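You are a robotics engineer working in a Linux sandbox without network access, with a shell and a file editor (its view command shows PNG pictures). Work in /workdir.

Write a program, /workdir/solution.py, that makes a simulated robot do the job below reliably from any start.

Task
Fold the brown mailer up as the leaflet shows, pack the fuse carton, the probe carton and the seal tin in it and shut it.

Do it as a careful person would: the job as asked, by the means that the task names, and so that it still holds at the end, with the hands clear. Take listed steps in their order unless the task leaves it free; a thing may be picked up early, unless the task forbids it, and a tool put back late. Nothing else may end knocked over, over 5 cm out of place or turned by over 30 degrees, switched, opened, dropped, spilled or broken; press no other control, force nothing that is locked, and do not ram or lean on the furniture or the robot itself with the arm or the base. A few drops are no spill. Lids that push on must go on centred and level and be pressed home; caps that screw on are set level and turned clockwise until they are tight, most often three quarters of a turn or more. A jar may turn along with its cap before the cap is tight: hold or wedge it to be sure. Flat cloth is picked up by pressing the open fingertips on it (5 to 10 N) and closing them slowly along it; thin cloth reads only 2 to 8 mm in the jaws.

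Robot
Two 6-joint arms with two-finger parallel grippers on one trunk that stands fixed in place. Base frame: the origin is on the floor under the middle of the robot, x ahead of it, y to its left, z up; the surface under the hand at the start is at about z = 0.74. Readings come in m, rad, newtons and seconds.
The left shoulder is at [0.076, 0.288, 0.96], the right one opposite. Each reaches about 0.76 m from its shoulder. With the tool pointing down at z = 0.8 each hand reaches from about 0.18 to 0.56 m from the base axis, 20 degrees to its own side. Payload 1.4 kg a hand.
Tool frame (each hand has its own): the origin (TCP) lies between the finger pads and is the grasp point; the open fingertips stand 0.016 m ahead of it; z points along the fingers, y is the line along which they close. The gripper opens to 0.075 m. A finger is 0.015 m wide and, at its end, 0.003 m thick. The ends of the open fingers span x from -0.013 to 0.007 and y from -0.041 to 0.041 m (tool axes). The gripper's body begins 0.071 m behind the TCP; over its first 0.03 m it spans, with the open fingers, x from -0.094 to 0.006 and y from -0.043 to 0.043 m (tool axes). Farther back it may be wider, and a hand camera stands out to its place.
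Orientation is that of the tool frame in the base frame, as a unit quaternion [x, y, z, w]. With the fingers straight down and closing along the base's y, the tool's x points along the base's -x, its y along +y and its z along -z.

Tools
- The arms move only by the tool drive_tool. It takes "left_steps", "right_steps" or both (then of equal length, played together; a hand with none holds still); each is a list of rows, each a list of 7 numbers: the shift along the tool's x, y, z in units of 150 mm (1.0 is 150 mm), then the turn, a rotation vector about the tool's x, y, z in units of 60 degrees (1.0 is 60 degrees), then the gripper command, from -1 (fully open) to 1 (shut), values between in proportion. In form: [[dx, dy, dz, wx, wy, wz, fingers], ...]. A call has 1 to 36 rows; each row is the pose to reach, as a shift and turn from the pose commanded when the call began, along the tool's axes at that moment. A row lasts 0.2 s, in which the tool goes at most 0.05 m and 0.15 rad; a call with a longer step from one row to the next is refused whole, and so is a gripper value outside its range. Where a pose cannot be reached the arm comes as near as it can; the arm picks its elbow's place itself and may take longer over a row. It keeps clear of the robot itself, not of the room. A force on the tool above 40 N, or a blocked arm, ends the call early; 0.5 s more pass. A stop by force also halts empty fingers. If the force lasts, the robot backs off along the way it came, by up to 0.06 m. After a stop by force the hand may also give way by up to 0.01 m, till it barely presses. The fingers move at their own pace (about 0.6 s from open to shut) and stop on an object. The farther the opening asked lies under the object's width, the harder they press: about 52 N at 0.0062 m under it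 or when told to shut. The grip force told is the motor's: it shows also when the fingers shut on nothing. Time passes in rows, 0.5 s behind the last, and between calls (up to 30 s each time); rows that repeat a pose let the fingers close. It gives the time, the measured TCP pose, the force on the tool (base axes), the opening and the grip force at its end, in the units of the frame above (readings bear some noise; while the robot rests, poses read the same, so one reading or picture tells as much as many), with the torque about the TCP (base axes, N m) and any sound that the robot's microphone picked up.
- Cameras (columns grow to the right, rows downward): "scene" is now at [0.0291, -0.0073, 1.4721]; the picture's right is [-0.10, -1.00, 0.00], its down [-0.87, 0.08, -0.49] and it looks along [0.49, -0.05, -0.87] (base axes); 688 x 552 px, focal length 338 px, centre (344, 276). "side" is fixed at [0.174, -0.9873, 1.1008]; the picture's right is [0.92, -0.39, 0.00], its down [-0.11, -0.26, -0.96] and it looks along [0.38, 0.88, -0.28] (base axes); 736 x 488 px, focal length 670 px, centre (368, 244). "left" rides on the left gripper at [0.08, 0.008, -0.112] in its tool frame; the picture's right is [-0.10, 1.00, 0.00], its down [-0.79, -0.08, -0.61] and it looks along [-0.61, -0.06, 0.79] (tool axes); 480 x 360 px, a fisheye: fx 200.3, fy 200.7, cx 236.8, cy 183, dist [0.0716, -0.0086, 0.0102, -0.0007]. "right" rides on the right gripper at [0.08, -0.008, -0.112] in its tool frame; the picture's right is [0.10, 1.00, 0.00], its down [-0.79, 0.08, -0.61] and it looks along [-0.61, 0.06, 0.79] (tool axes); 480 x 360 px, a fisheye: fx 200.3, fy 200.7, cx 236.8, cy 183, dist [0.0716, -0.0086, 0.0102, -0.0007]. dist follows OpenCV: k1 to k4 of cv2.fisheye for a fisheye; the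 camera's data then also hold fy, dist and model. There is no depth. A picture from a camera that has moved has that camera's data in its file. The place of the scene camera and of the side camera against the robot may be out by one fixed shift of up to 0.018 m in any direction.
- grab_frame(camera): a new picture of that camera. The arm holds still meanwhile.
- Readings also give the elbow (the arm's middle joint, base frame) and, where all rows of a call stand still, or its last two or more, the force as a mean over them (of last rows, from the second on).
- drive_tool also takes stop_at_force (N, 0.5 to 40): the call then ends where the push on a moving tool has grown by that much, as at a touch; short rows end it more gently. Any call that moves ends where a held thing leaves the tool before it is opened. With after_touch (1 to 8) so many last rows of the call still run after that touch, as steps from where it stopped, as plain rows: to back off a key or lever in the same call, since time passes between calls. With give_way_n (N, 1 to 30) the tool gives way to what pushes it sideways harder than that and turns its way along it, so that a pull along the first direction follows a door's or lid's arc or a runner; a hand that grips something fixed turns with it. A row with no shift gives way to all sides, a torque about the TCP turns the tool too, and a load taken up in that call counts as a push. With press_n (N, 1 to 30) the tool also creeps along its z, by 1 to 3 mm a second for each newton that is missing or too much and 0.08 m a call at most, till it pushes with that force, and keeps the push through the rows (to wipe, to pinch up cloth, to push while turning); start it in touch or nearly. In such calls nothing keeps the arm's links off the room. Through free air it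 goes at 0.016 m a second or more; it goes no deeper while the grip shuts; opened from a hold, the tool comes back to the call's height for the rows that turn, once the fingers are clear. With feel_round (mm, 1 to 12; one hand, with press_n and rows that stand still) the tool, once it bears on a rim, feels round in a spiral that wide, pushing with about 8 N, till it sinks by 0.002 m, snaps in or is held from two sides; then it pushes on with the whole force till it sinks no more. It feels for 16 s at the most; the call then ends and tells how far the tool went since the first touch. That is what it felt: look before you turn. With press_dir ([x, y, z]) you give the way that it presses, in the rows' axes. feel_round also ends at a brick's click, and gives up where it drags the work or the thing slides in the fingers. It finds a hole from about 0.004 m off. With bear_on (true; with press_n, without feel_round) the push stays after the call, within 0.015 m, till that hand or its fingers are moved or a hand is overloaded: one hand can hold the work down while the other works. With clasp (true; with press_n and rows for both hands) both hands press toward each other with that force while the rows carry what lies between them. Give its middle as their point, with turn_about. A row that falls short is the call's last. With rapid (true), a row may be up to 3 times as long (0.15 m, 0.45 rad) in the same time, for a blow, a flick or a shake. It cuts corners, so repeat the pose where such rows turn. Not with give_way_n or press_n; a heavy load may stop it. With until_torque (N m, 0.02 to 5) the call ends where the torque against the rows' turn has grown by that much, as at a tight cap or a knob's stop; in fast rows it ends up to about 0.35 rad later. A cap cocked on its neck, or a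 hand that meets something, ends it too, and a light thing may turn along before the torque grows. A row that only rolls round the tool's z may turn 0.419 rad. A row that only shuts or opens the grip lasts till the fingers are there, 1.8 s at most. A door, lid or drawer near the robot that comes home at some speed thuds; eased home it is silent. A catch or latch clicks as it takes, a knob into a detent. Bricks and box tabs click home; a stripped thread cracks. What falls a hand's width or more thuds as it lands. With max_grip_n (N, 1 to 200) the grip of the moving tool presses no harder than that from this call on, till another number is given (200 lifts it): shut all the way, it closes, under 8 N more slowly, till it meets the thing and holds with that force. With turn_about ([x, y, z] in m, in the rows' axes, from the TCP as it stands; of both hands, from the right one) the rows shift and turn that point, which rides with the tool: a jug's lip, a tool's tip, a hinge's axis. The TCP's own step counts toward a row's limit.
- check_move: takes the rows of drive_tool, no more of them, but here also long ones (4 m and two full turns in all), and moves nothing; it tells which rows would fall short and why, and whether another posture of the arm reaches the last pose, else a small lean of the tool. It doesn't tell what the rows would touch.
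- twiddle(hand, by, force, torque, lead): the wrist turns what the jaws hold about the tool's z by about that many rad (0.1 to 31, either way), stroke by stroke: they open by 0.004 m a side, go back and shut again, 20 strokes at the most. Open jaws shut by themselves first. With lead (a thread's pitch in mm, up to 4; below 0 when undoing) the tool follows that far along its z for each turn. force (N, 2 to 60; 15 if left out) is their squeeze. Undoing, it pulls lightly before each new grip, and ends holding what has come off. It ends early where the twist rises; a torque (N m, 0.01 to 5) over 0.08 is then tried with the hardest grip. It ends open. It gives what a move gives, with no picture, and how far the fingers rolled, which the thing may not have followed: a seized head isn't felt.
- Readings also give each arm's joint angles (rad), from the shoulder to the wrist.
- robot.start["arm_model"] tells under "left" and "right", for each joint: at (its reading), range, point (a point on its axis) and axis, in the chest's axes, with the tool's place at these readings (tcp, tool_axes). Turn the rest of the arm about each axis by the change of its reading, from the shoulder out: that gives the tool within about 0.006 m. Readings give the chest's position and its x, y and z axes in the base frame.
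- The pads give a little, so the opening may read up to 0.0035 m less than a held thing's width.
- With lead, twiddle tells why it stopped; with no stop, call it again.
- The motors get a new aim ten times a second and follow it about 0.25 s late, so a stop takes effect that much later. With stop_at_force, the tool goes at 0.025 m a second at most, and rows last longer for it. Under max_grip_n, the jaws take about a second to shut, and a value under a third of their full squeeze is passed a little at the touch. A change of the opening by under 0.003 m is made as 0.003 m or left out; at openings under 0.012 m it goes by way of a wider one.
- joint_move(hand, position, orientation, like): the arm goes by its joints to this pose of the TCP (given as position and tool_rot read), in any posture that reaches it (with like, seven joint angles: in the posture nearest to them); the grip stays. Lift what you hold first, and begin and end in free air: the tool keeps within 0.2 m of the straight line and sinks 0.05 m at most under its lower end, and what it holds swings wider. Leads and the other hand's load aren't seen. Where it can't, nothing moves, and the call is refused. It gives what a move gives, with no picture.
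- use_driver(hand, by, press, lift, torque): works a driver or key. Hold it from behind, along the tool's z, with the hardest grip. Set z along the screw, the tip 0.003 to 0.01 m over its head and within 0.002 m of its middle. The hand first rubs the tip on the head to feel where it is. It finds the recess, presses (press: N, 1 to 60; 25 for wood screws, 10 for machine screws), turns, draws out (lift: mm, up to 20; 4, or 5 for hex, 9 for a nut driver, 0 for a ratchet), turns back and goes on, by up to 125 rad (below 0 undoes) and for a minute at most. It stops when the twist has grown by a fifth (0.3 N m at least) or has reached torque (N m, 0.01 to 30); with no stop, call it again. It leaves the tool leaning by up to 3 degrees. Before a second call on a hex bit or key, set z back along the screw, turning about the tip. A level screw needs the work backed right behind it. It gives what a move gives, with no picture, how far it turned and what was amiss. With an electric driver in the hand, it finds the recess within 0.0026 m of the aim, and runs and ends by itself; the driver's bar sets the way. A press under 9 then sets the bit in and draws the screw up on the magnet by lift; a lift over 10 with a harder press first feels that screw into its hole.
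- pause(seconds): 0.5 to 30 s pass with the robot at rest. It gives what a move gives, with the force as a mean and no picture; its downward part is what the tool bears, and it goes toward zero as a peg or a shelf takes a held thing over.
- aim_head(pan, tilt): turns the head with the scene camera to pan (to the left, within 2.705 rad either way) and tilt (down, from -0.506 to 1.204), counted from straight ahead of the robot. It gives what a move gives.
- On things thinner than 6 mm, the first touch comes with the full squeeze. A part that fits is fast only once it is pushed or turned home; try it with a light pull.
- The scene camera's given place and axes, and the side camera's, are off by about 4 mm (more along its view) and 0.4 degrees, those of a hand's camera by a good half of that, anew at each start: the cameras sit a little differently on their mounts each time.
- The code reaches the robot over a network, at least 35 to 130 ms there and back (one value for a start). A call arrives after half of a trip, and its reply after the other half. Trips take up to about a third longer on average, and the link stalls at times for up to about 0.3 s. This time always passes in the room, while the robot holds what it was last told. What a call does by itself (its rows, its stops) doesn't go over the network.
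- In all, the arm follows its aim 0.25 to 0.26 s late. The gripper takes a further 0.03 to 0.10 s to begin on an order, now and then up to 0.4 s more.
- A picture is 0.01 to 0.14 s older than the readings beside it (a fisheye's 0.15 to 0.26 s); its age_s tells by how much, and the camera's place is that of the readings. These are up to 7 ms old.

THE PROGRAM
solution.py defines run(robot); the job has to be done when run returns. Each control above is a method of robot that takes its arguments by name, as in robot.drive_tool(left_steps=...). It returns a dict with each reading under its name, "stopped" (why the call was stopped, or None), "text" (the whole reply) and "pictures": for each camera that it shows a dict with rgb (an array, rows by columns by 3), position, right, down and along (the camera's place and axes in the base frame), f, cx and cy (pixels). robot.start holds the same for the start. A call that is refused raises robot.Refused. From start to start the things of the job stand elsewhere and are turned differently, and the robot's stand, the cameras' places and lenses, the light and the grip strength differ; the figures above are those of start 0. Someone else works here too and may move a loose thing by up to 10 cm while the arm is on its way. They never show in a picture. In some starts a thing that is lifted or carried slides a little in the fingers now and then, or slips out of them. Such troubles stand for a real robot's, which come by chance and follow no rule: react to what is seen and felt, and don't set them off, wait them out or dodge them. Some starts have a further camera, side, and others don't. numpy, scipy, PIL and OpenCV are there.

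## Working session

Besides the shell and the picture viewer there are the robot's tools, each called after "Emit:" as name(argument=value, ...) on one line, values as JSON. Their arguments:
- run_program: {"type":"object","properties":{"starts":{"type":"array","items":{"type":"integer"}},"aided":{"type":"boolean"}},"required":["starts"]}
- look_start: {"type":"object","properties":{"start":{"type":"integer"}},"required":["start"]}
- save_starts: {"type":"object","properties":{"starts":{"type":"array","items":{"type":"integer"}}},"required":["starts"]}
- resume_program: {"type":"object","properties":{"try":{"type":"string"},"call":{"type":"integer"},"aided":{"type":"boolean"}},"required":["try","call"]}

Start 0 reads:
time_s: 0.0
left_position: [0.3253, 0.0798, 0.9526]
left_tool_rot: [0.0, 1.0, 0.0, 0.002]
left_force: [-0.2, -0.6, 0.0]
left_torque: [0.02, 0.01, 0.01]
left_width: 0.0751
left_gripper_force: 0.1
left_joint angles: [0.62, 0.415, 0.0, 1.429, 1.293, 1.573, 0.62]
left_elbow: [0.163, 0.2259, 1.2019]
right_position: [0.2938, -0.158, 1.0227]
right_tool_rot: [0.0, 1.0, 0.002, 0.0]
right_force: [-0.5, -0.6, 0.0]
right_torque: [-0.03, 0.05, 0.01]
right_width: 0.0751
right_gripper_force: 0.1
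right_joint angles: [0.469, 0.162, 0.0, 1.48, 1.497, 1.567, 0.469]
right_elbow: [0.1162, -0.272, 1.221]
chest position: [0.0002, -0.0002, 0.9599]
chest axes: [[1.0, 0.0, 0.0], [0.0, 1.0, 0.0], [0.0, 0.0, 1.0]]
head pan, tilt: [-0.098, 1.058]
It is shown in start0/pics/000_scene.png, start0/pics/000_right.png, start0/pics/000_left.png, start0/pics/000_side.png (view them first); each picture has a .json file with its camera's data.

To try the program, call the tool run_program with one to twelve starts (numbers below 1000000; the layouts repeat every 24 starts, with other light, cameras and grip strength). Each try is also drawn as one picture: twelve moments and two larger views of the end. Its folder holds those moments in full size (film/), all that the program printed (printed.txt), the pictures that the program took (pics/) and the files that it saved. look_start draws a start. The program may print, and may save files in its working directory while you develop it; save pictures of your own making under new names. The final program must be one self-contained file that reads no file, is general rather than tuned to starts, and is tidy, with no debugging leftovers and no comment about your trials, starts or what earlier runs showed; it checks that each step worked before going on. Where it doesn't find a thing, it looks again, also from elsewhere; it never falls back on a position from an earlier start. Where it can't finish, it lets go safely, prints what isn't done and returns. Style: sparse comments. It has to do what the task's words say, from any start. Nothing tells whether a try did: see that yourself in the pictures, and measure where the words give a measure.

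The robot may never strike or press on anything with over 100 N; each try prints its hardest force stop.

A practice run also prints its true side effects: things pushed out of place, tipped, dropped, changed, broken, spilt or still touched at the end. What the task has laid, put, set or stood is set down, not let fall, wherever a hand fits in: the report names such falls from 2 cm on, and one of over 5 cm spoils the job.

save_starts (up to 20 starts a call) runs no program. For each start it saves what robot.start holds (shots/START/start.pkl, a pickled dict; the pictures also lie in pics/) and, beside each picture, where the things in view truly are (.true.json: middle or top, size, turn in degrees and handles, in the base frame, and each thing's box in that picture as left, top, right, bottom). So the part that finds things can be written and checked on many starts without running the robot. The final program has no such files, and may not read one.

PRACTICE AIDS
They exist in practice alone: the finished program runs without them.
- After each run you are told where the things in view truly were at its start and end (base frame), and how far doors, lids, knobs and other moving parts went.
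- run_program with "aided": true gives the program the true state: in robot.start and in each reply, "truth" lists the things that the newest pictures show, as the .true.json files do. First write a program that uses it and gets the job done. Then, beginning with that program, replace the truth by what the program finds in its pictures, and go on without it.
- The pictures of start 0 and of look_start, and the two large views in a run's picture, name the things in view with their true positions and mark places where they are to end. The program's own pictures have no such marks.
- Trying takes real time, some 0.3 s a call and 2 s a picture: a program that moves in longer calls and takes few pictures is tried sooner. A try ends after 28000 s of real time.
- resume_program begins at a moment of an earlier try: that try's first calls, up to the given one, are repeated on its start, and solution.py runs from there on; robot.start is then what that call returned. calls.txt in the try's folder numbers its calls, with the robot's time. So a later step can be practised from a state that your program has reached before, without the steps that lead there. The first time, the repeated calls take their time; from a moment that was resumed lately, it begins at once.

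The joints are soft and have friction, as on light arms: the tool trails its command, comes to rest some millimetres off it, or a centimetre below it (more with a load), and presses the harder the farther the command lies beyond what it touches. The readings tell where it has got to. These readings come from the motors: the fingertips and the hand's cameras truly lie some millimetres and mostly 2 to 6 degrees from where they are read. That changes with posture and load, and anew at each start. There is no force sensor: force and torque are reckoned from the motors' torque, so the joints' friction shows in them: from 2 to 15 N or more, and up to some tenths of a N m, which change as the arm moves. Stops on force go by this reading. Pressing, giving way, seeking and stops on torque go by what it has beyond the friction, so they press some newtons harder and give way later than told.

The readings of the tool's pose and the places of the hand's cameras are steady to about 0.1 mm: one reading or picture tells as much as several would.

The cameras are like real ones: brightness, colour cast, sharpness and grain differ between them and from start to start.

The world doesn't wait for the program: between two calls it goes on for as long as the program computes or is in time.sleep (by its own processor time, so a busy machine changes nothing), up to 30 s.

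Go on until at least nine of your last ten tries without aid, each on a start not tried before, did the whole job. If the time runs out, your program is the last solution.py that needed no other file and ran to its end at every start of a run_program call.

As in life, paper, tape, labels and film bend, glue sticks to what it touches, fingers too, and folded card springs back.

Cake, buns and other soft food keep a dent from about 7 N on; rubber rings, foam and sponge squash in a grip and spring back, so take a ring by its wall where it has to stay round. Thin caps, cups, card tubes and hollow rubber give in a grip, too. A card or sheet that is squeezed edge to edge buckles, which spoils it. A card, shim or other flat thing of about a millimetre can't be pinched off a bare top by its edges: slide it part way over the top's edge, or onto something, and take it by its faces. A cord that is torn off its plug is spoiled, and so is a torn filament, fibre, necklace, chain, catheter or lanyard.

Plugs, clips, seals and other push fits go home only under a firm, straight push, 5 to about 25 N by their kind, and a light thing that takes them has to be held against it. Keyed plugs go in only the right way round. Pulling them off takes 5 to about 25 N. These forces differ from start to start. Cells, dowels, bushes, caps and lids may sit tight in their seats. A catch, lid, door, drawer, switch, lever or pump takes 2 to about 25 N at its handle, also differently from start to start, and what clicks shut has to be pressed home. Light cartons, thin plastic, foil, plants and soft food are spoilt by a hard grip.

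```bash
cd /workdir; ls -laR . | head -50; for f in start0/pics/*.json; do echo $f; cat $f; echo; done; nproc; python3 -c "import sys, numpy, scipy, cv2, PIL; print(sys.version, numpy.__version__, scipy.__version__, cv2.__version__, PIL.__version__)"; pip list 2>/dev/null
```

```text
.:
total 16
drwxr-xr-x  4 agent agent 4096 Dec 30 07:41 .
drwxr-xr-x 22 root  root  4096 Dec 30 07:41 ..
drwxr-xr-x  2 agent agent 4096 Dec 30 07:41 pics
drwxr-xr-x  3 agent agent 4096 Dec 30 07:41 start0

./pics:
total 8
drwxr-xr-x 2 agent agent 4096 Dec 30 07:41 .
drwxr-xr-x 4 agent agent 4096 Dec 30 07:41 ..

./start0:
total 12
drwxr-xr-x 3 agent agent 4096 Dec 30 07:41 .
drwxr-xr-x 4 agent agent 4096 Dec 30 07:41 ..
drwxr-xr-x 2 agent agent 4096 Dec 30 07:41 pics

./start0/pics:
total 1652
drwxr-xr-x 2 agent agent   4096 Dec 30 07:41 .
drwxr-xr-x 3 agent agent   4096 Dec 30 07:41 ..
-rw-r--r-- 1 agent agent    274 Jan  1  1970 000_left.json
-rw-r--r-- 1 agent agent 279552 Jan  1  1970 000_left.png
-rw-r--r-- 1 agent agent    276 Jan  1  1970 000_right.json
-rw-r--r-- 1 agent agent 251821 Jan  1  1970 000_right.png
-rw-r--r-- 1 agent agent    198 Jan  1  1970 000_scene.json
-rw-r--r-- 1 agent agent 519014 Jan  1  1970 000_scene.png
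-rw-r--r-- 1 agent agent    195 Jan  1  1970 000_side.json
-rw-r--r-- 1 agent agent 606653 Jan  1  1970 000_side.png
start0/pics/000_left.json
{"position": [0.2453, 0.088, 1.0638], "right": [0.0989, 0.9951, 0.0001], "down": [0.7843, -0.078, 0.6154], "along": [0.6124, -0.0608, -0.7883], "f": 200.3, "cx": 236.8, "cy": 183.0, "fy": 200.7, "dist": [0.0716, -0.0086, 0.0102, -0.0007], "model": "fisheye", "age_s": 0.191}
start0/pics/000_right.json
{"position": [0.2147, -0.1665, 1.1345], "right": [-0.0973, 0.9953, 0.0037], "down": [0.7867, 0.0746, 0.6128], "along": [0.6096, 0.0625, -0.7902], "f": 200.3, "cx": 236.8, "cy": 183.0, "fy": 200.7, "dist": [0.0716, -0.0086, 0.0102, -0.0007], "model": "fisheye", "age_s": 0.231}
start0/pics/000_scene.json
{"position": [0.0291, -0.0073, 1.4721], "right": [-0.0968, -0.9953, 0.0], "down": [-0.8669, 0.0843, -0.4913], "along": [0.489, -0.0475, -0.871], "f": 337.5, "cx": 344.0, "cy": 276.0, "age_s": 0.098}
start0/pics/000_side.json
{"position": [0.174, -0.9873, 1.1008], "right": [0.92, -0.3919, 0.0], "down": [-0.1108, -0.2601, -0.9592], "along": [0.3759, 0.8825, -0.2827], "f": 670.4, "cx": 368.0, "cy": 244.0, "age_s": 0.09}
2
3.13.15 (main, Aug  5 2026, 12:25:43) [GCC 15.3.0] 2.3.5 1.16.1 4.12.0 12.3.0
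```

View /workdir/start0/pics/000_scene.png

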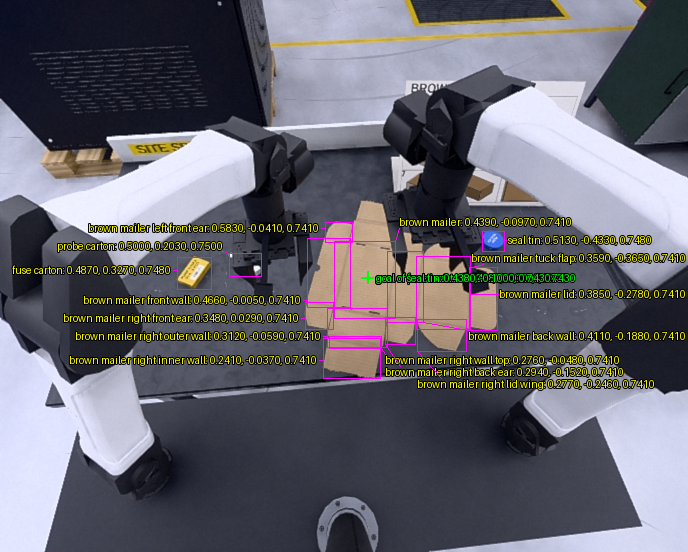

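View /workdir/start0/pics/000_side.png

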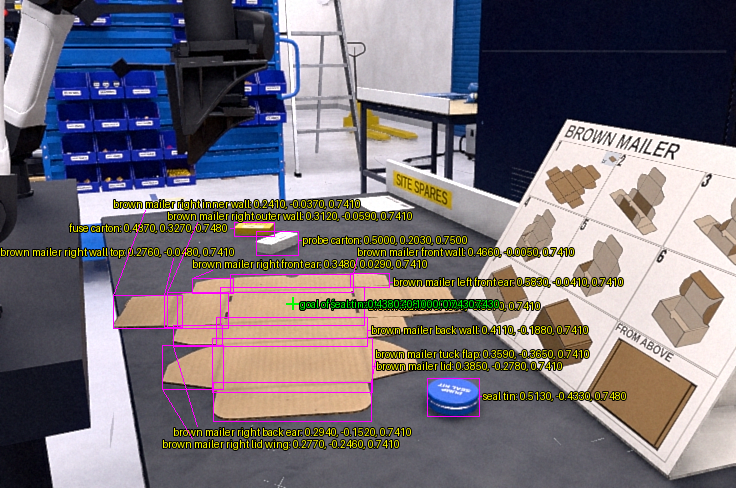

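View /workdir/start0/pics/000_left.png

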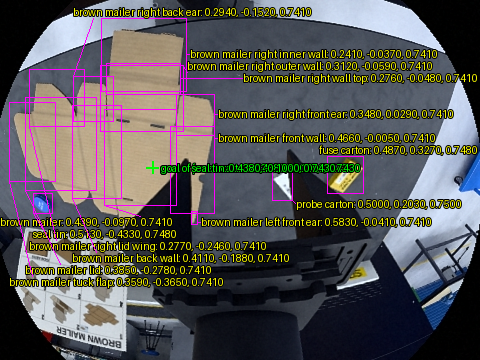

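View /workdir/start0/pics/000_right.png

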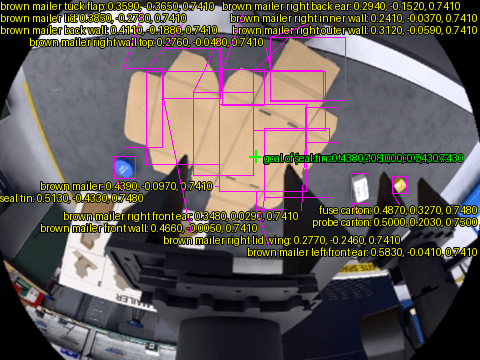

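Emit:
save_starts(starts=[0,1,2,3,4,5,6,7,8,9,10,11,12,13,14,15,16,17,18,19])

```text
shots/0: start.pkl, pics/000_scene.true.json, pics/000_right.true.json, pics/000_left.true.json, pics/000_side.true.json
shots/1: start.pkl, pics/000_scene.true.json, pics/000_right.true.json, pics/000_left.true.json, pics/000_side.true.json
shots/2: start.pkl, pics/000_scene.true.json, pics/000_right.true.json, pics/000_left.true.json, pics/000_side.true.json
shots/3: start.pkl, pics/000_scene.true.json, pics/000_right.true.json, pics/000_left.true.json, pics/000_side.true.json
shots/4: start.pkl, pics/000_scene.true.json, pics/000_right.true.json, pics/000_left.true.json, pics/000_side.true.json
shots/5: start.pkl, pics/000_scene.true.json, pics/000_right.true.json, pics/000_left.true.json, pics/000_side.true.json
shots/6: start.pkl, pics/000_scene.true.json, pics/000_right.true.json, pics/000_left.true.json, pics/000_side.true.json
shots/7: start.pkl, pics/000_scene.true.json, pics/000_right.true.json, pics/000_left.true.json, pics/000_side.true.json
shots/8: start.pkl, pics/000_scene.true.json, pics/000_right.true.json, pics/000_left.true.json, pics/000_side.true.json
shots/9: start.pkl, pics/000_scene.true.json, pics/000_right.true.json, pics/000_left.true.json, pics/000_side.true.json
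shots/10: start.pkl, pics/000_scene.true.json, pics/000_right.true.json, pics/000_left.true.json, pics/000_side.true.json
shots/11: start.pkl, pics/000_scene.true.json, pics/000_right.true.json, pics/000_left.true.json, pics/000_side.true.json
shots/12: start.pkl, pics/000_scene.true.json, pics/000_right.true.json, pics/000_left.true.json, pics/000_side.true.json
shots/13: start.pkl, pics/000_scene.true.json, pics/000_right.true.json, pics/000_left.true.json, pics/000_side.true.json
shots/14: start.pkl, pics/000_scene.true.json, pics/000_right.true.json, pics/000_left.true.json, pics/000_side.true.json
shots/15: start.pkl, pics/000_scene.true.json, pics/000_right.true.json, pics/000_left.true.json, pics/000_side.true.json
shots/16: start.pkl, pics/000_scene.true.json, pics/000_right.true.json, pics/000_left.true.json, pics/000_side.true.json
shots/17: start.pkl, pics/000_scene.true.json, pics/000_right.true.json, pics/000_left.true.json, pics/000_side.true.json
shots/18: start.pkl, pics/000_scene.true.json, pics/000_right.true.json, pics/000_left.true.json, pics/000_side.true.json
shots/19: start.pkl, pics/000_scene.true.json, pics/000_right.true.json, pics/000_left.true.json, pics/000_side.true.json
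```

Emit:
save_starts(starts=[20,21,22,23])

```text
shots/20: start.pkl, pics/000_scene.true.json, pics/000_right.true.json, pics/000_left.true.json, pics/000_side.true.json
shots/21: start.pkl, pics/000_scene.true.json, pics/000_right.true.json, pics/000_left.true.json, pics/000_side.true.json
shots/22: start.pkl, pics/000_scene.true.json, pics/000_right.true.json, pics/000_left.true.json, pics/000_side.true.json
shots/23: start.pkl, pics/000_scene.true.json, pics/000_right.true.json, pics/000_left.true.json, pics/000_side.true.json
```

```bash
cd /workdir; ls -la shots/0 shots/0/pics; cat shots/0/pics/000_scene.true.json; echo; python3 -c "
import pickle
s=pickle.load(open('shots/0/start.pkl','rb'))
for k,v in s.items():
    if k=='pictures':
        for c,p in v.items(): print(c,{a:(b if a!='rgb' else b.shape) for a,b in p.items()})
    else: print(k,':',v)
"
```

```text
shots/0:
total 3196
drwxr-xr-x  3 agent agent    4096 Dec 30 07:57 .
drwxr-xr-x 26 agent agent    4096 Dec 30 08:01 ..
drwxr-xr-x  2 agent agent    4096 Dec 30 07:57 pics
-rw-r--r--  1 agent agent 3258928 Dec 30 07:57 start.pkl

shots/0/pics:
total 1616
drwxr-xr-x 2 agent agent   4096 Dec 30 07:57 .
drwxr-xr-x 3 agent agent   4096 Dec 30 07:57 ..
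-rw-r--r-- 1 agent agent    274 Jan  1  1970 000_left.json
-rw-r--r-- 1 agent agent 259470 Jan  1  1970 000_left.png
-rw-r--r-- 1 agent agent   3418 Jan  1  1970 000_left.true.json
-rw-r--r-- 1 agent agent    276 Jan  1  1970 000_right.json
-rw-r--r-- 1 agent agent 232545 Jan  1  1970 000_right.png
-rw-r--r-- 1 agent agent   3429 Jan  1  1970 000_right.true.json
-rw-r--r-- 1 agent agent    198 Jan  1  1970 000_scene.json
-rw-r--r-- 1 agent agent 506588 Jan  1  1970 000_scene.png
-rw-r--r-- 1 agent agent   3438 Jan  1  1970 000_scene.true.json
-rw-r--r-- 1 agent agent    195 Jan  1  1970 000_side.json
-rw-r--r-- 1 agent agent 608954 Jan  1  1970 000_side.png
-rw-r--r-- 1 agent agent   3438 Jan  1  1970 000_side.true.json
{"time_s": 0.0, "things": [{"name": "brown mailer", "centre": [0.439, -0.097, 0.741], "size": [0.196, 0.123, 0.003], "yaw": 163.0, "tilt": 0, "foot_top_z": [0.74, 0.743], "box": [334, 241, 395, 318]}, {"name": "fuse carton", "centre": [0.487, 0.327, 0.748], "size": [0.072, 0.044, 0.016], "yaw": -27.0, "tilt": 0, "foot_top_z": [0.74, 0.756], "box": [177, 257, 211, 289]}, {"name": "brown mailer inside", "top": [0.438, -0.1, 0.743], "size": [0.152, 0.096], "yaw": 163.0}, {"name": "probe carton", "centre": [0.5, 0.203, 0.75], "size": [0.085, 0.036, 0.02], "yaw": 37.0, "tilt": 0, "foot_top_z": [0.74, 0.76], "box": [229, 253, 261, 276]}, {"name": "seal tin", "centre": [0.513, -0.433, 0.748], "size": [0.053, 0.053, 0.016], "yaw": 132.0, "tilt": 0, "foot_top_z": [0.74, 0.756], "box": [482, 231, 504, 251]}, {"name": "brown mailer right front ear", "centre": [0.348, 0.029, 0.741], "handles": [[0.326, 0.031, 0.741]], "moves": "turns", "axis": [0.29, 0.96, 0.0], "pivot": [0.375, 0.023, 0.741], "now": -0.0, "shut_open": [90.0, 0.0], "box": [305, 302, 333, 329]}, {"name":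 "brown mailer right wall top", "centre": [0.276, -0.048, 0.741], "moves": "turns", "axis": [0.29, 0.96, 0.0], "pivot": [0.279, -0.049, 0.741], "now": 0.0, "shut_open": [90.0, 0.0], "box": [329, 336, 381, 348]}, {"name": "brown mailer right outer wall", "centre": [0.312, -0.059, 0.741], "moves": "turns", "axis": [0.29, 0.96, 0.0], "pivot": [0.345, -0.068, 0.741], "now": 0.0, "shut_open": [90.0, 0.0], "box": [327, 308, 387, 347]}, {"name": "brown mailer right inner wall", "centre": [0.241, -0.037, 0.741], "handles": [[0.216, -0.03, 0.741]], "moves": "turns", "axis": [0.29, 0.96, 0.0], "pivot": [0.273, -0.047, 0.741], "now": 0.0, "shut_open": [90.0, 0.0], "box": [323, 338, 380, 378]}, {"name": "brown mailer front wall", "centre": [0.466, -0.005, 0.741], "moves": "turns", "axis": [0.96, -0.29, 0.0], "pivot": [0.456, -0.038, 0.741], "now": 0.0, "shut_open": [90.0, 0.0], "box": [307, 238, 350, 307]}, {"name": "brown mailer right back ear", "centre": [0.294, -0.152, 0.741], "handles": [[0.275, -0.142, 0.741]], "moves": "turns", "axis": [0.29, 0.96, 0.0], "pivot": [0.32, -0.162, 0.741], "now": 0.0, "shut_open": [90.0, 0.0], "box": [385, 317, 415, 344]}, {"name": "brown mailer right lid wing", "centre": [0.277, -0.246, 0.741], "handles": [[0.249, -0.251, 0.741]], "moves": "turns", "axis": [0.29, 0.96, 0.0], "pivot": [0.302, -0.252, 0.741], "now": 0.0, "shut_open": [90.0, 0.0], "box": [417, 319, 466, 351]}, {"name": "brown mailer back wall", "centre": [0.411, -0.188, 0.741], "moves": "turns", "axis": [-0.96, 0.29, 0.0], "pivot": [0.421, -0.156, 0.741], "now": -0.0, "shut_open": [90.0, 0.0], "box": [387, 251, 423, 322]}, {"name": "brown mailer lid", "centre": [0.385, -0.278, 0.741], "moves": "turns", "axis": [-0.96, 0.29, 0.0], "pivot": [0.402, -0.221, 0.741], "now": -0.0, "shut_open":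 [90.0, 0.0], "box": [416, 256, 470, 329]}, {"name": "brown mailer left front ear", "centre": [0.583, -0.041, 0.741], "handles": [[0.603, -0.052, 0.741]], "moves": "turns", "axis": [-0.29, -0.96, 0.0], "pivot": [0.557, -0.032, 0.741], "now": -0.0, "shut_open": [90.0, 0.0], "box": [325, 222, 352, 242]}, {"name": "brown mailer tuck flap", "centre": [0.359, -0.365, 0.741], "handles": [[0.352, -0.386, 0.741]], "moves": "turns", "axis": [-0.96, 0.29, 0.0], "pivot": [0.367, -0.335, 0.741], "now": -0.0, "shut_open": [90.0, 0.0], "box": [469, 267, 497, 330]}]}
stopped : None
text : time_s: 0.0
left_position: [0.3253, 0.0798, 0.9526]
left_tool_rot: [0.0, 1.0, 0.0, 0.002]
left_force: [-0.2, -0.6, 0.0]
left_torque: [0.02, 0.01, 0.01]
left_width: 0.0751
left_gripper_force: 0.1
left_joint angles: [0.62, 0.415, 0.0, 1.429, 1.293, 1.573, 0.62]
left_elbow: [0.163, 0.2259, 1.2019]
right_position: [0.2938, -0.158, 1.0227]
right_tool_rot: [0.0, 1.0, 0.002, 0.0]
right_force: [-0.5, -0.6, 0.0]
right_torque: [-0.03, 0.05, 0.01]
right_width: 0.0751
right_gripper_force: 0.1
right_joint angles: [0.469, 0.162, 0.0, 1.48, 1.497, 1.567, 0.469]
right_elbow: [0.1162, -0.272, 1.221]
chest position: [0.0002, -0.0002, 0.9599]
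chest axes: [[1.0, 0.0, 0.0], [0.0, 1.0, 0.0], [0.0, 0.0, 1.0]]
head pan, tilt: [-0.098, 1.058]
time_s : 0.0
left_position : [0.3253, 0.0798, 0.9526]
left_tool_rot : [0.0, 1.0, 0.0, 0.002]
left_force : [-0.2, -0.6, 0.0]
left_torque : [0.02, 0.01, 0.01]
left_width : 0.0751
left_gripper_force : 0.1
left_joint angles : [0.62, 0.415, 0.0, 1.429, 1.293, 1.573, 0.62]
left_elbow : [0.163, 0.2259, 1.2019]
right_position : [0.2938, -0.158, 1.0227]
right_tool_rot : [0.0, 1.0, 0.002, 0.0]
right_force : [-0.5, -0.6, 0.0]
right_torque : [-0.03, 0.05, 0.01]
right_width : 0.0751
right_gripper_force : 0.1
right_joint angles : [0.469, 0.162, 0.0, 1.48, 1.497, 1.567, 0.469]
right_elbow : [0.1162, -0.272, 1.221]
chest position : [0.0002, -0.0002, 0.9599]
chest axes : [[1.0, 0.0, 0.0], [0.0, 1.0, 0.0], [0.0, 0.0, 1.0]]
head pan, tilt : [-0.098, 1.058]
scene {'position': array([ 0.0291, -0.0073,  1.4721]), 'right': array([-0.0968, -0.9953,  0.    ]), 'down': array([-0.8669,  0.0843, -0.4913]), 'along': array([ 0.489 , -0.0475, -0.871 ]), 'f': 337.5, 'cx': 344.0, 'cy': 276.0, 'age_s': 0.098, 'rgb': (552, 688, 3)}
right {'position': array([ 0.2147, -0.1665,  1.1345]), 'right': array([-0.0973,  0.9953,  0.0037]), 'down': array([0.7867, 0.0746, 0.6128]), 'along': array([ 0.6096,  0.0625, -0.7902]), 'f': 200.3, 'cx': 236.8, 'cy': 183.0, 'fy': 200.7, 'dist': array([ 0.0716, -0.0086,  0.0102, -0.0007]), 'model': 'fisheye', 'age_s': 0.231, 'rgb': (360, 480, 3)}
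left {'position': array([0.2453, 0.088 , 1.0638]), 'right': array([9.890e-02, 9.951e-01, 1.000e-04]), 'down': array([ 0.7843, -0.078 ,  0.6154]), 'along': array([ 0.6124, -0.0608, -0.7883]), 'f': 200.3, 'cx': 236.8, 'cy': 183.0, 'fy': 200.7, 'dist': array([ 0.0716, -0.0086,  0.0102, -0.0007]), 'model': 'fisheye', 'age_s': 0.191, 'rgb': (360, 480, 3)}
side {'position': array([ 0.174 , -0.9873,  1.1008]), 'right': array([ 0.92  , -0.3919,  0.    ]), 'down': array([-0.1108, -0.2601, -0.9592]), 'along': array([ 0.3759,  0.8825, -0.2827]), 'f': 670.4, 'cx': 368.0, 'cy': 244.0, 'age_s': 0.09, 'rgb': (488, 736, 3)}
arm_model : {'left': {'at': [0.61959, 0.41574, 0.0, 1.42908, 1.29329, 1.57341, 0.61889], 'range': [[-2.58309, 3.01942], [-1.53589, 2.05949], [0.0, 0.0], [0.03491, 3.05433], [-1.53589, 1.53589], [0.03491, 3.10669], [-2.05949, 2.05949]], 'point': [[0.06, 0.3, -0.0409], [0.0763, 0.2884, 0.0], [0.0763, 0.2884, 0.0], [0.1631, 0.2265, 0.2415], [0.3683, 0.0801, 0.233], [0.4007, 0.057, 0.1591], [0.3687, 0.0799, 0.1237]], 'axis': [[0.0, 0.0, -1.0], [0.5807, 0.8141, 0.0], [0.0, 0.0, 0.0], [0.5807, 0.8141, 0.0], [0.5807, 0.8141, 0.0], [0.8141, -0.5807, 0.0034], [-0.0043, -0.0001, 1.0]], 'slides': [False, False, False, False, False, False, False], 'tcp': [0.3252, 0.08, -0.0075], 'tool_axes': [[-1.0, 0.0007, -0.0043], [0.0007, 1.0, 0.0001], [0.0043, 0.0001, -1.0]]}, 'right': {'at': [0.47002, 0.16249, 0.0, 1.48004, 1.49679, 1.56713, 0.46914], 'range': [[-2.58309, 3.01942], [-1.53589, 2.05949], [0.0, 0.0], [0.03491, 3.05433], [-1.53589, 1.53589], [0.03491, 3.10669], [-2.05949, 2.05949]], 'point': [[0.06, -0.3, -0.0409], [0.0778, -0.2909, 0.0], [0.0778, -0.2909, 0.0], [0.1159, -0.2716, 0.2605], [0.3376, -0.159, 0.3028], [0.373, -0.141, 0.2289], [0.3378, -0.1588, 0.1935]], 'axis': [[0.0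, 0.0, 1.0], [-0.4529, 0.8916, 0.0], [0.0, 0.0, 0.0], [-0.4529, 0.8916, 0.0], [-0.4529, 0.8916, 0.0], [-0.8916, -0.4529, -0.0022], [0.0003, 0.0043, -1.0]], 'slides': [False, False, False, False, False, False, False], 'tcp': [0.2938, -0.1582, 0.0625], 'tool_axes': [[-1.0, -0.0008, -0.0003], [-0.0008, 1.0, 0.0043], [0.0003, 0.0043, -1.0]]}}
```

```bash
cd /workdir; python3 -c "
import json,glob,pickle
for s in range(24):
    T={}
    for f in glob.glob(f'shots/{s}/pics/*.true.json'):
        for t in json.load(open(f))['things']: T[t['name']]=t
    st=pickle.load(open(f'shots/{s}/start.pkl','rb'))
    print(s, st['left_position'], st['right_position'], st['head pan, tilt'], list(st['pictures']), st['chest position'])
    for n in T:
        t=T[n]
        if 'size' in t: print('    ',n,t.get('centre',t.get('top')),t['size'],t['yaw'])
    print('    ',len(T))
"
python3 -c "
from PIL import Image
for k in range(2):
  W=Image.new('RGB',(688*3,552*4))
  for i in range(12):
    W.paste(Image.open(f'/workdir/shots/{k*12+i}/pics/000_scene.png').resize((688,552)),((i%3)*688,(i//3)*552))
  W.save(f'/workdir/pics/scenes{k}.png')
"
```

```text
0 [0.3253, 0.0798, 0.9526] [0.2938, -0.158, 1.0227] [-0.098, 1.058] ['scene', 'right', 'left', 'side'] [0.0002, -0.0002, 0.9599]
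     brown mailer [0.439, -0.097, 0.741] [0.196, 0.123, 0.003] 163.0
     fuse carton [0.487, 0.327, 0.748] [0.072, 0.044, 0.016] -27.0
     brown mailer inside [0.438, -0.1, 0.743] [0.152, 0.096] 163.0
     probe carton [0.5, 0.203, 0.75] [0.085, 0.036, 0.02] 37.0
     seal tin [0.513, -0.433, 0.748] [0.053, 0.053, 0.016] 132.0
     16
1 [0.3226, 0.0827, 0.9532] [0.3247, -0.2232, 0.9524] [-0.007, 0.935] ['scene', 'right', 'left', 'side'] [-0.0001, 0.0002, 0.96]
     brown mailer [0.402, -0.114, 0.741] [0.196, 0.123, 0.003] 134.0
     fuse carton [0.393, 0.317, 0.748] [0.072, 0.044, 0.016] -30.0
     brown mailer inside [0.4, -0.117, 0.743] [0.152, 0.096] 134.0
     probe carton [0.301, 0.219, 0.75] [0.085, 0.036, 0.02] 100.0
     seal tin [0.355, -0.422, 0.748] [0.053, 0.053, 0.016] -98.0
     16
2 [0.3387, 0.2043, 0.9518] [0.2702, -0.0413, 0.9761] [0.223, 1.049] ['scene', 'right', 'left', 'side'] [0.0, 0.0, 0.9601]
     brown mailer [0.345, 0.052, 0.741] [0.196, 0.123, 0.003] -113.0
     fuse carton [0.29, 0.382, 0.748] [0.072, 0.044, 0.016] 177.0
     brown mailer inside [0.348, 0.051, 0.743] [0.152, 0.096] -113.0
     probe carton [0.638, 0.242, 0.75] [0.085, 0.036, 0.02] 138.0
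     seal tin [0.507, -0.222, 0.748] [0.053, 0.053, 0.016] 138.0
     16
3 [0.2547, 0.4735, 1.0097] [0.2671, -0.07, 1.0112] [-0.051, 0.93] ['scene', 'right', 'left', 'side'] [-0.0001, -0.0, 0.96]
     brown mailer [0.464, 0.001, 0.741] [0.196, 0.123, 0.003] -130.0
     fuse carton [0.451, 0.272, 0.748] [0.072, 0.044, 0.016] 155.0
     brown mailer inside [0.467, -0.001, 0.743] [0.152, 0.096] -130.0
     probe carton [0.626, 0.303, 0.75] [0.085, 0.036, 0.02] 82.0
     seal tin [0.497, -0.43, 0.748] [0.053, 0.053, 0.016] 77.0
     16
4 [0.2932, 0.2646, 1.0019] [0.2702, -0.0334, 0.9767] [0.312, 1.129] ['scene', 'right', 'left', 'side'] [0.0001, 0.0001, 0.9601]
     brown mailer [0.468, 0.086, 0.741] [0.196, 0.123, 0.003] -168.0
     fuse carton [0.368, 0.311, 0.748] [0.072, 0.044, 0.016] 111.0
     brown mailer inside [0.469, 0.082, 0.743] [0.152, 0.096] -168.0
     probe carton [0.265, 0.3, 0.75] [0.085, 0.036, 0.02] -173.0
     seal tin [0.284, -0.147, 0.748] [0.053, 0.053, 0.016] 82.0
     16
5 [0.3199, 0.086, 0.9534] [0.3348, -0.2073, 0.9522] [-0.175, 1.115] ['scene', 'right', 'left', 'side'] [-0.0001, 0.0, 0.9599]
     brown mailer [0.32, -0.07, 0.741] [0.196, 0.123, 0.003] -81.0
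     fuse carton [0.407, 0.237, 0.748] [0.072, 0.044, 0.016] 41.0
     brown mailer inside [0.324, -0.069, 0.743] [0.152, 0.096] -81.0
     probe carton [0.556, 0.205, 0.75] [0.085, 0.036, 0.02] -152.0
     seal tin [0.392, -0.41, 0.748] [0.053, 0.053, 0.016] 14.0
     16
6 [0.36, 0.1639, 0.9516] [0.2932, -0.16, 1.0114] [-0.072, 1.096] ['scene', 'right', 'left', 'side'] [0.0, 0.0001, 0.9599]
     brown mailer [0.402, -0.066, 0.741] [0.196, 0.123, 0.003] -75.0
     fuse carton [0.464, 0.174, 0.748] [0.072, 0.044, 0.016] -93.0
     brown mailer inside [0.405, -0.065, 0.743] [0.152, 0.096] -75.0
     probe carton [0.489, 0.39, 0.75] [0.085, 0.036, 0.02] -74.0
     seal tin [0.359, -0.39, 0.748] [0.053, 0.053, 0.016] -78.0
     16
7 [0.3056, 0.2514, 0.9525] [0.2733, -0.0017, 0.9522] [0.166, 1.131] ['scene', 'right', 'left', 'side'] [0.0, -0.0, 0.96]
     brown mailer [0.367, 0.039, 0.741] [0.196, 0.123, 0.003] 37.0
     fuse carton [0.343, 0.433, 0.748] [0.072, 0.044, 0.016] -144.0
     brown mailer inside [0.365, 0.042, 0.743] [0.152, 0.096] 37.0
     probe carton [0.42, 0.349, 0.75] [0.085, 0.036, 0.02] 92.0
     seal tin [0.328, -0.216, 0.748] [0.053, 0.053, 0.016] 68.0
     16
8 [0.2494, 0.1098, 1.0224] [0.2667, -0.067, 0.9845] [-0.042, 1.141] ['scene', 'right', 'left', 'side'] [-0.0001, -0.0002, 0.9598]
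     brown mailer [0.282, -0.017, 0.741] [0.196, 0.123, 0.003] -88.0
     fuse carton [0.285, 0.321, 0.748] [0.072, 0.044, 0.016] 32.0
     brown mailer inside [0.286, -0.017, 0.743] [0.152, 0.096] -88.0
     probe carton [0.457, 0.304, 0.75] [0.085, 0.036, 0.02] 3.0
     seal tin [0.26, -0.413, 0.748] [0.053, 0.053, 0.016] 148.0
     16
9 [0.2776, 0.3755, 0.9526] [0.2719, 0.0287, 0.9521] [0.328, 1.044] ['scene', 'right', 'left', 'side'] [0.0001, -0.0, 0.9601]
     brown mailer [0.401, 0.232, 0.741] [0.196, 0.123, 0.003] -126.0
     fuse carton [0.446, 0.515, 0.748] [0.072, 0.044, 0.016] 44.0
     brown mailer inside [0.404, 0.229, 0.743] [0.152, 0.096] -126.0
     probe carton [0.246, 0.407, 0.75] [0.085, 0.036, 0.02] 86.0
     seal tin [0.457, -0.159, 0.748] [0.053, 0.053, 0.016] -41.0
     16
10 [0.3376, 0.2509, 0.9874] [0.368, -0.4611, 0.9507] [0.304, 1.04] ['scene', 'right', 'left', 'side'] [-0.0001, -0.0001, 0.9602]
     brown mailer [0.389, 0.022, 0.741] [0.196, 0.123, 0.003] -112.0
     fuse carton [0.289, 0.376, 0.748] [0.072, 0.044, 0.016] 46.0
     brown mailer inside [0.393, 0.021, 0.743] [0.152, 0.096] -112.0
     probe carton [0.585, 0.377, 0.75] [0.085, 0.036, 0.02] 176.0
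     seal tin [0.393, -0.28, 0.748] [0.053, 0.053, 0.016] -73.0
     16
11 [0.298, 0.1509, 0.9795] [0.306, -0.1338, 0.9529] [-0.131, 1.004] ['scene', 'right', 'left', 'side'] [-0.0002, -0.0, 0.9601]
     brown mailer [0.398, -0.08, 0.741] [0.196, 0.123, 0.003] -75.0
     fuse carton [0.554, 0.248, 0.748] [0.072, 0.044, 0.016] 60.0
     brown mailer inside [0.402, -0.079, 0.743] [0.152, 0.096] -75.0
     probe carton [0.395, 0.305, 0.75] [0.085, 0.036, 0.02] -78.0
     seal tin [0.338, -0.312, 0.748] [0.053, 0.053, 0.016] -7.0
     16
12 [0.319, 0.0975, 0.9526] [0.3497, -0.1819, 0.9524] [-0.162, 1.068] ['scene', 'right', 'left', 'side'] [-0.0001, -0.0001, 0.9599]
     brown mailer [0.514, -0.094, 0.741] [0.196, 0.123, 0.003] 140.0
     fuse carton [0.332, 0.157, 0.748] [0.072, 0.044, 0.016] -5.0
     brown mailer inside [0.511, -0.097, 0.743] [0.152, 0.096] 140.0
     probe carton [0.373, 0.347, 0.75] [0.085, 0.036, 0.02] -31.0
     seal tin [0.367, -0.457, 0.748] [0.053, 0.053, 0.016] -140.0
     16
13 [0.3018, 0.2498, 1.022] [0.2718, -0.0176, 0.9525] [0.211, 1.082] ['scene', 'right', 'left', 'side'] [0.0, -0.0002, 0.96]
     brown mailer [0.486, 0.099, 0.741] [0.196, 0.123, 0.003] 144.0
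     fuse carton [0.412, 0.351, 0.748] [0.072, 0.044, 0.016] -171.0
     brown mailer inside [0.483, 0.096, 0.743] [0.152, 0.096] 144.0
     probe carton [0.362, 0.468, 0.75] [0.085, 0.036, 0.02] 24.0
     seal tin [0.219, -0.217, 0.748] [0.053, 0.053, 0.016] 145.0
     16
14 [0.2399, 0.4893, 1.0071] [0.313, -0.1133, 0.9529] [0.075, 0.93] ['scene', 'right', 'left', 'side'] [-0.0, 0.0002, 0.9599]
     brown mailer [0.51, 0.025, 0.741] [0.196, 0.123, 0.003] 178.0
     fuse carton [0.505, 0.334, 0.748] [0.072, 0.044, 0.016] -112.0
     brown mailer inside [0.51, 0.021, 0.743] [0.152, 0.096] 178.0
     probe carton [0.366, 0.347, 0.75] [0.085, 0.036, 0.02] -9.0
     seal tin [0.377, -0.382, 0.748] [0.053, 0.053, 0.016] -16.0
     16
15 [0.3615, 0.3135, 0.952] [0.3215, -0.0897, 0.9523] [0.302, 1.147] ['scene', 'right', 'left', 'side'] [-0.0001, 0.0001, 0.9599]
     brown mailer [0.393, 0.013, 0.741] [0.196, 0.123, 0.003] -17.0
     fuse carton [0.236, 0.221, 0.748] [0.072, 0.044, 0.016] -16.0
     brown mailer inside [0.394, 0.017, 0.743] [0.152, 0.096] -17.0
     probe carton [0.251, 0.372, 0.75] [0.085, 0.036, 0.02] -53.0
     seal tin [0.33, -0.198, 0.748] [0.053, 0.053, 0.016] 59.0
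     16
16 [0.2694, 0.2881, 0.9523] [0.2722, 0.0011, 0.9523] [0.375, 1.105] ['scene', 'right', 'left', 'side'] [0.0001, -0.0001, 0.9602]
     brown mailer [0.573, 0.111, 0.741] [0.196, 0.123, 0.003] 76.0
     fuse carton [0.421, 0.519, 0.748] [0.072, 0.044, 0.016] 156.0
     brown mailer inside [0.569, 0.112, 0.743] [0.152, 0.096] 76.0
     probe carton [0.295, 0.364, 0.75] [0.085, 0.036, 0.02] -131.0
     seal tin [0.283, -0.132, 0.748] [0.053, 0.053, 0.016] -11.0
     16
17 [0.2611, 0.2967, 0.9972] [0.2719, 0.0051, 0.9524] [0.223, 1.087] ['scene', 'right', 'left', 'side'] [-0.0, 0.0, 0.96]
     brown mailer [0.452, 0.217, 0.741] [0.196, 0.123, 0.003] -37.0
     fuse carton [0.317, 0.481, 0.748] [0.072, 0.044, 0.016] -105.0
     brown mailer inside [0.454, 0.221, 0.743] [0.152, 0.096] -37.0
     probe carton [0.538, 0.551, 0.75] [0.085, 0.036, 0.02] 40.0
     seal tin [0.442, -0.254, 0.748] [0.053, 0.053, 0.016] -171.0
     16
18 [0.2577, 0.3314, 1.0003] [0.2691, 0.046, 0.952] [0.349, 1.114] ['scene', 'right', 'left', 'side'] [-0.0, 0.0, 0.96]
     brown mailer [0.391, 0.224, 0.741] [0.196, 0.123, 0.003] -150.0
     fuse carton [0.268, 0.389, 0.748] [0.072, 0.044, 0.016] -55.0
     brown mailer inside [0.393, 0.22, 0.743] [0.152, 0.096] -150.0
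     probe carton [0.345, 0.532, 0.75] [0.085, 0.036, 0.02] 27.0
     seal tin [0.313, -0.204, 0.748] [0.053, 0.053, 0.016] -101.0
     16
19 [0.2841, 0.1756, 1.0147] [0.2671, -0.0534, 0.9516] [0.038, 1.159] ['scene', 'right', 'left', 'side'] [0.0001, -0.0, 0.96]
     brown mailer [0.278, 0.003, 0.741] [0.196, 0.123, 0.003] -75.0
     fuse carton [0.453, 0.321, 0.748] [0.072, 0.044, 0.016] -14.0
     brown mailer inside [0.282, 0.004, 0.743] [0.152, 0.096] -75.0
     probe carton [0.348, 0.258, 0.75] [0.085, 0.036, 0.02] -158.0
     seal tin [0.326, -0.331, 0.748] [0.053, 0.053, 0.016] 102.0
     16
20 [0.2415, 0.4865, 0.9915] [0.267, -0.0537, 0.9527] [0.012, 0.977] ['scene', 'right', 'left', 'side'] [-0.0, -0.0001, 0.9601]
     brown mailer [0.504, 0.062, 0.741] [0.196, 0.123, 0.003] 139.0
     fuse carton [0.356, 0.361, 0.748] [0.072, 0.044, 0.016] -115.0
     brown mailer inside [0.501, 0.059, 0.743] [0.152, 0.096] 139.0
     probe carton [0.655, 0.267, 0.75] [0.085, 0.036, 0.02] -76.0
     seal tin [0.575, -0.431, 0.748] [0.053, 0.053, 0.016] 88.0
     16
21 [0.2578, 0.088, 0.9958] [0.3129, -0.1134, 0.9525] [-0.096, 1.073] ['scene', 'right', 'left', 'side'] [-0.0, 0.0, 0.96]
     brown mailer [0.424, -0.088, 0.741] [0.196, 0.123, 0.003] -49.0
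     fuse carton [0.378, 0.264, 0.748] [0.072, 0.044, 0.016] -20.0
     brown mailer inside [0.427, -0.086, 0.743] [0.152, 0.096] -49.0
     probe carton [0.447, 0.333, 0.75] [0.085, 0.036, 0.02] 4.0
     seal tin [0.378, -0.396, 0.748] [0.053, 0.053, 0.016] 39.0
     16
22 [0.323, 0.2839, 0.9525] [0.2694, -0.0418, 1.0028] [0.077, 1.047] ['scene', 'right', 'left', 'side'] [0.0001, -0.0002, 0.96]
     brown mailer [0.491, 0.052, 0.741] [0.196, 0.123, 0.003] 28.0
     fuse carton [0.459, 0.489, 0.748] [0.072, 0.044, 0.016] -75.0
     brown mailer inside [0.489, 0.056, 0.743] [0.152, 0.096] 28.0
     probe carton [0.317, 0.448, 0.75] [0.085, 0.036, 0.02] 100.0
     seal tin [0.406, -0.345, 0.748] [0.053, 0.053, 0.016] 101.0
     16
23 [0.2742, 0.1904, 1.0183] [0.2613, -0.0753, 1.0077] [-0.03, 1.052] ['scene', 'right', 'left', 'side'] [0.0001, -0.0002, 0.96]
     brown mailer [0.431, 0.051, 0.741] [0.196, 0.123, 0.003] 2.0
     fuse carton [0.232, 0.382, 0.748] [0.072, 0.044, 0.016] 14.0
     brown mailer inside [0.431, 0.055, 0.743] [0.152, 0.096] 2.0
     probe carton [0.26, 0.316, 0.75] [0.085, 0.036, 0.02] -177.0
     seal tin [0.248, -0.416, 0.748] [0.053, 0.053, 0.016] -86.0
     16
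```

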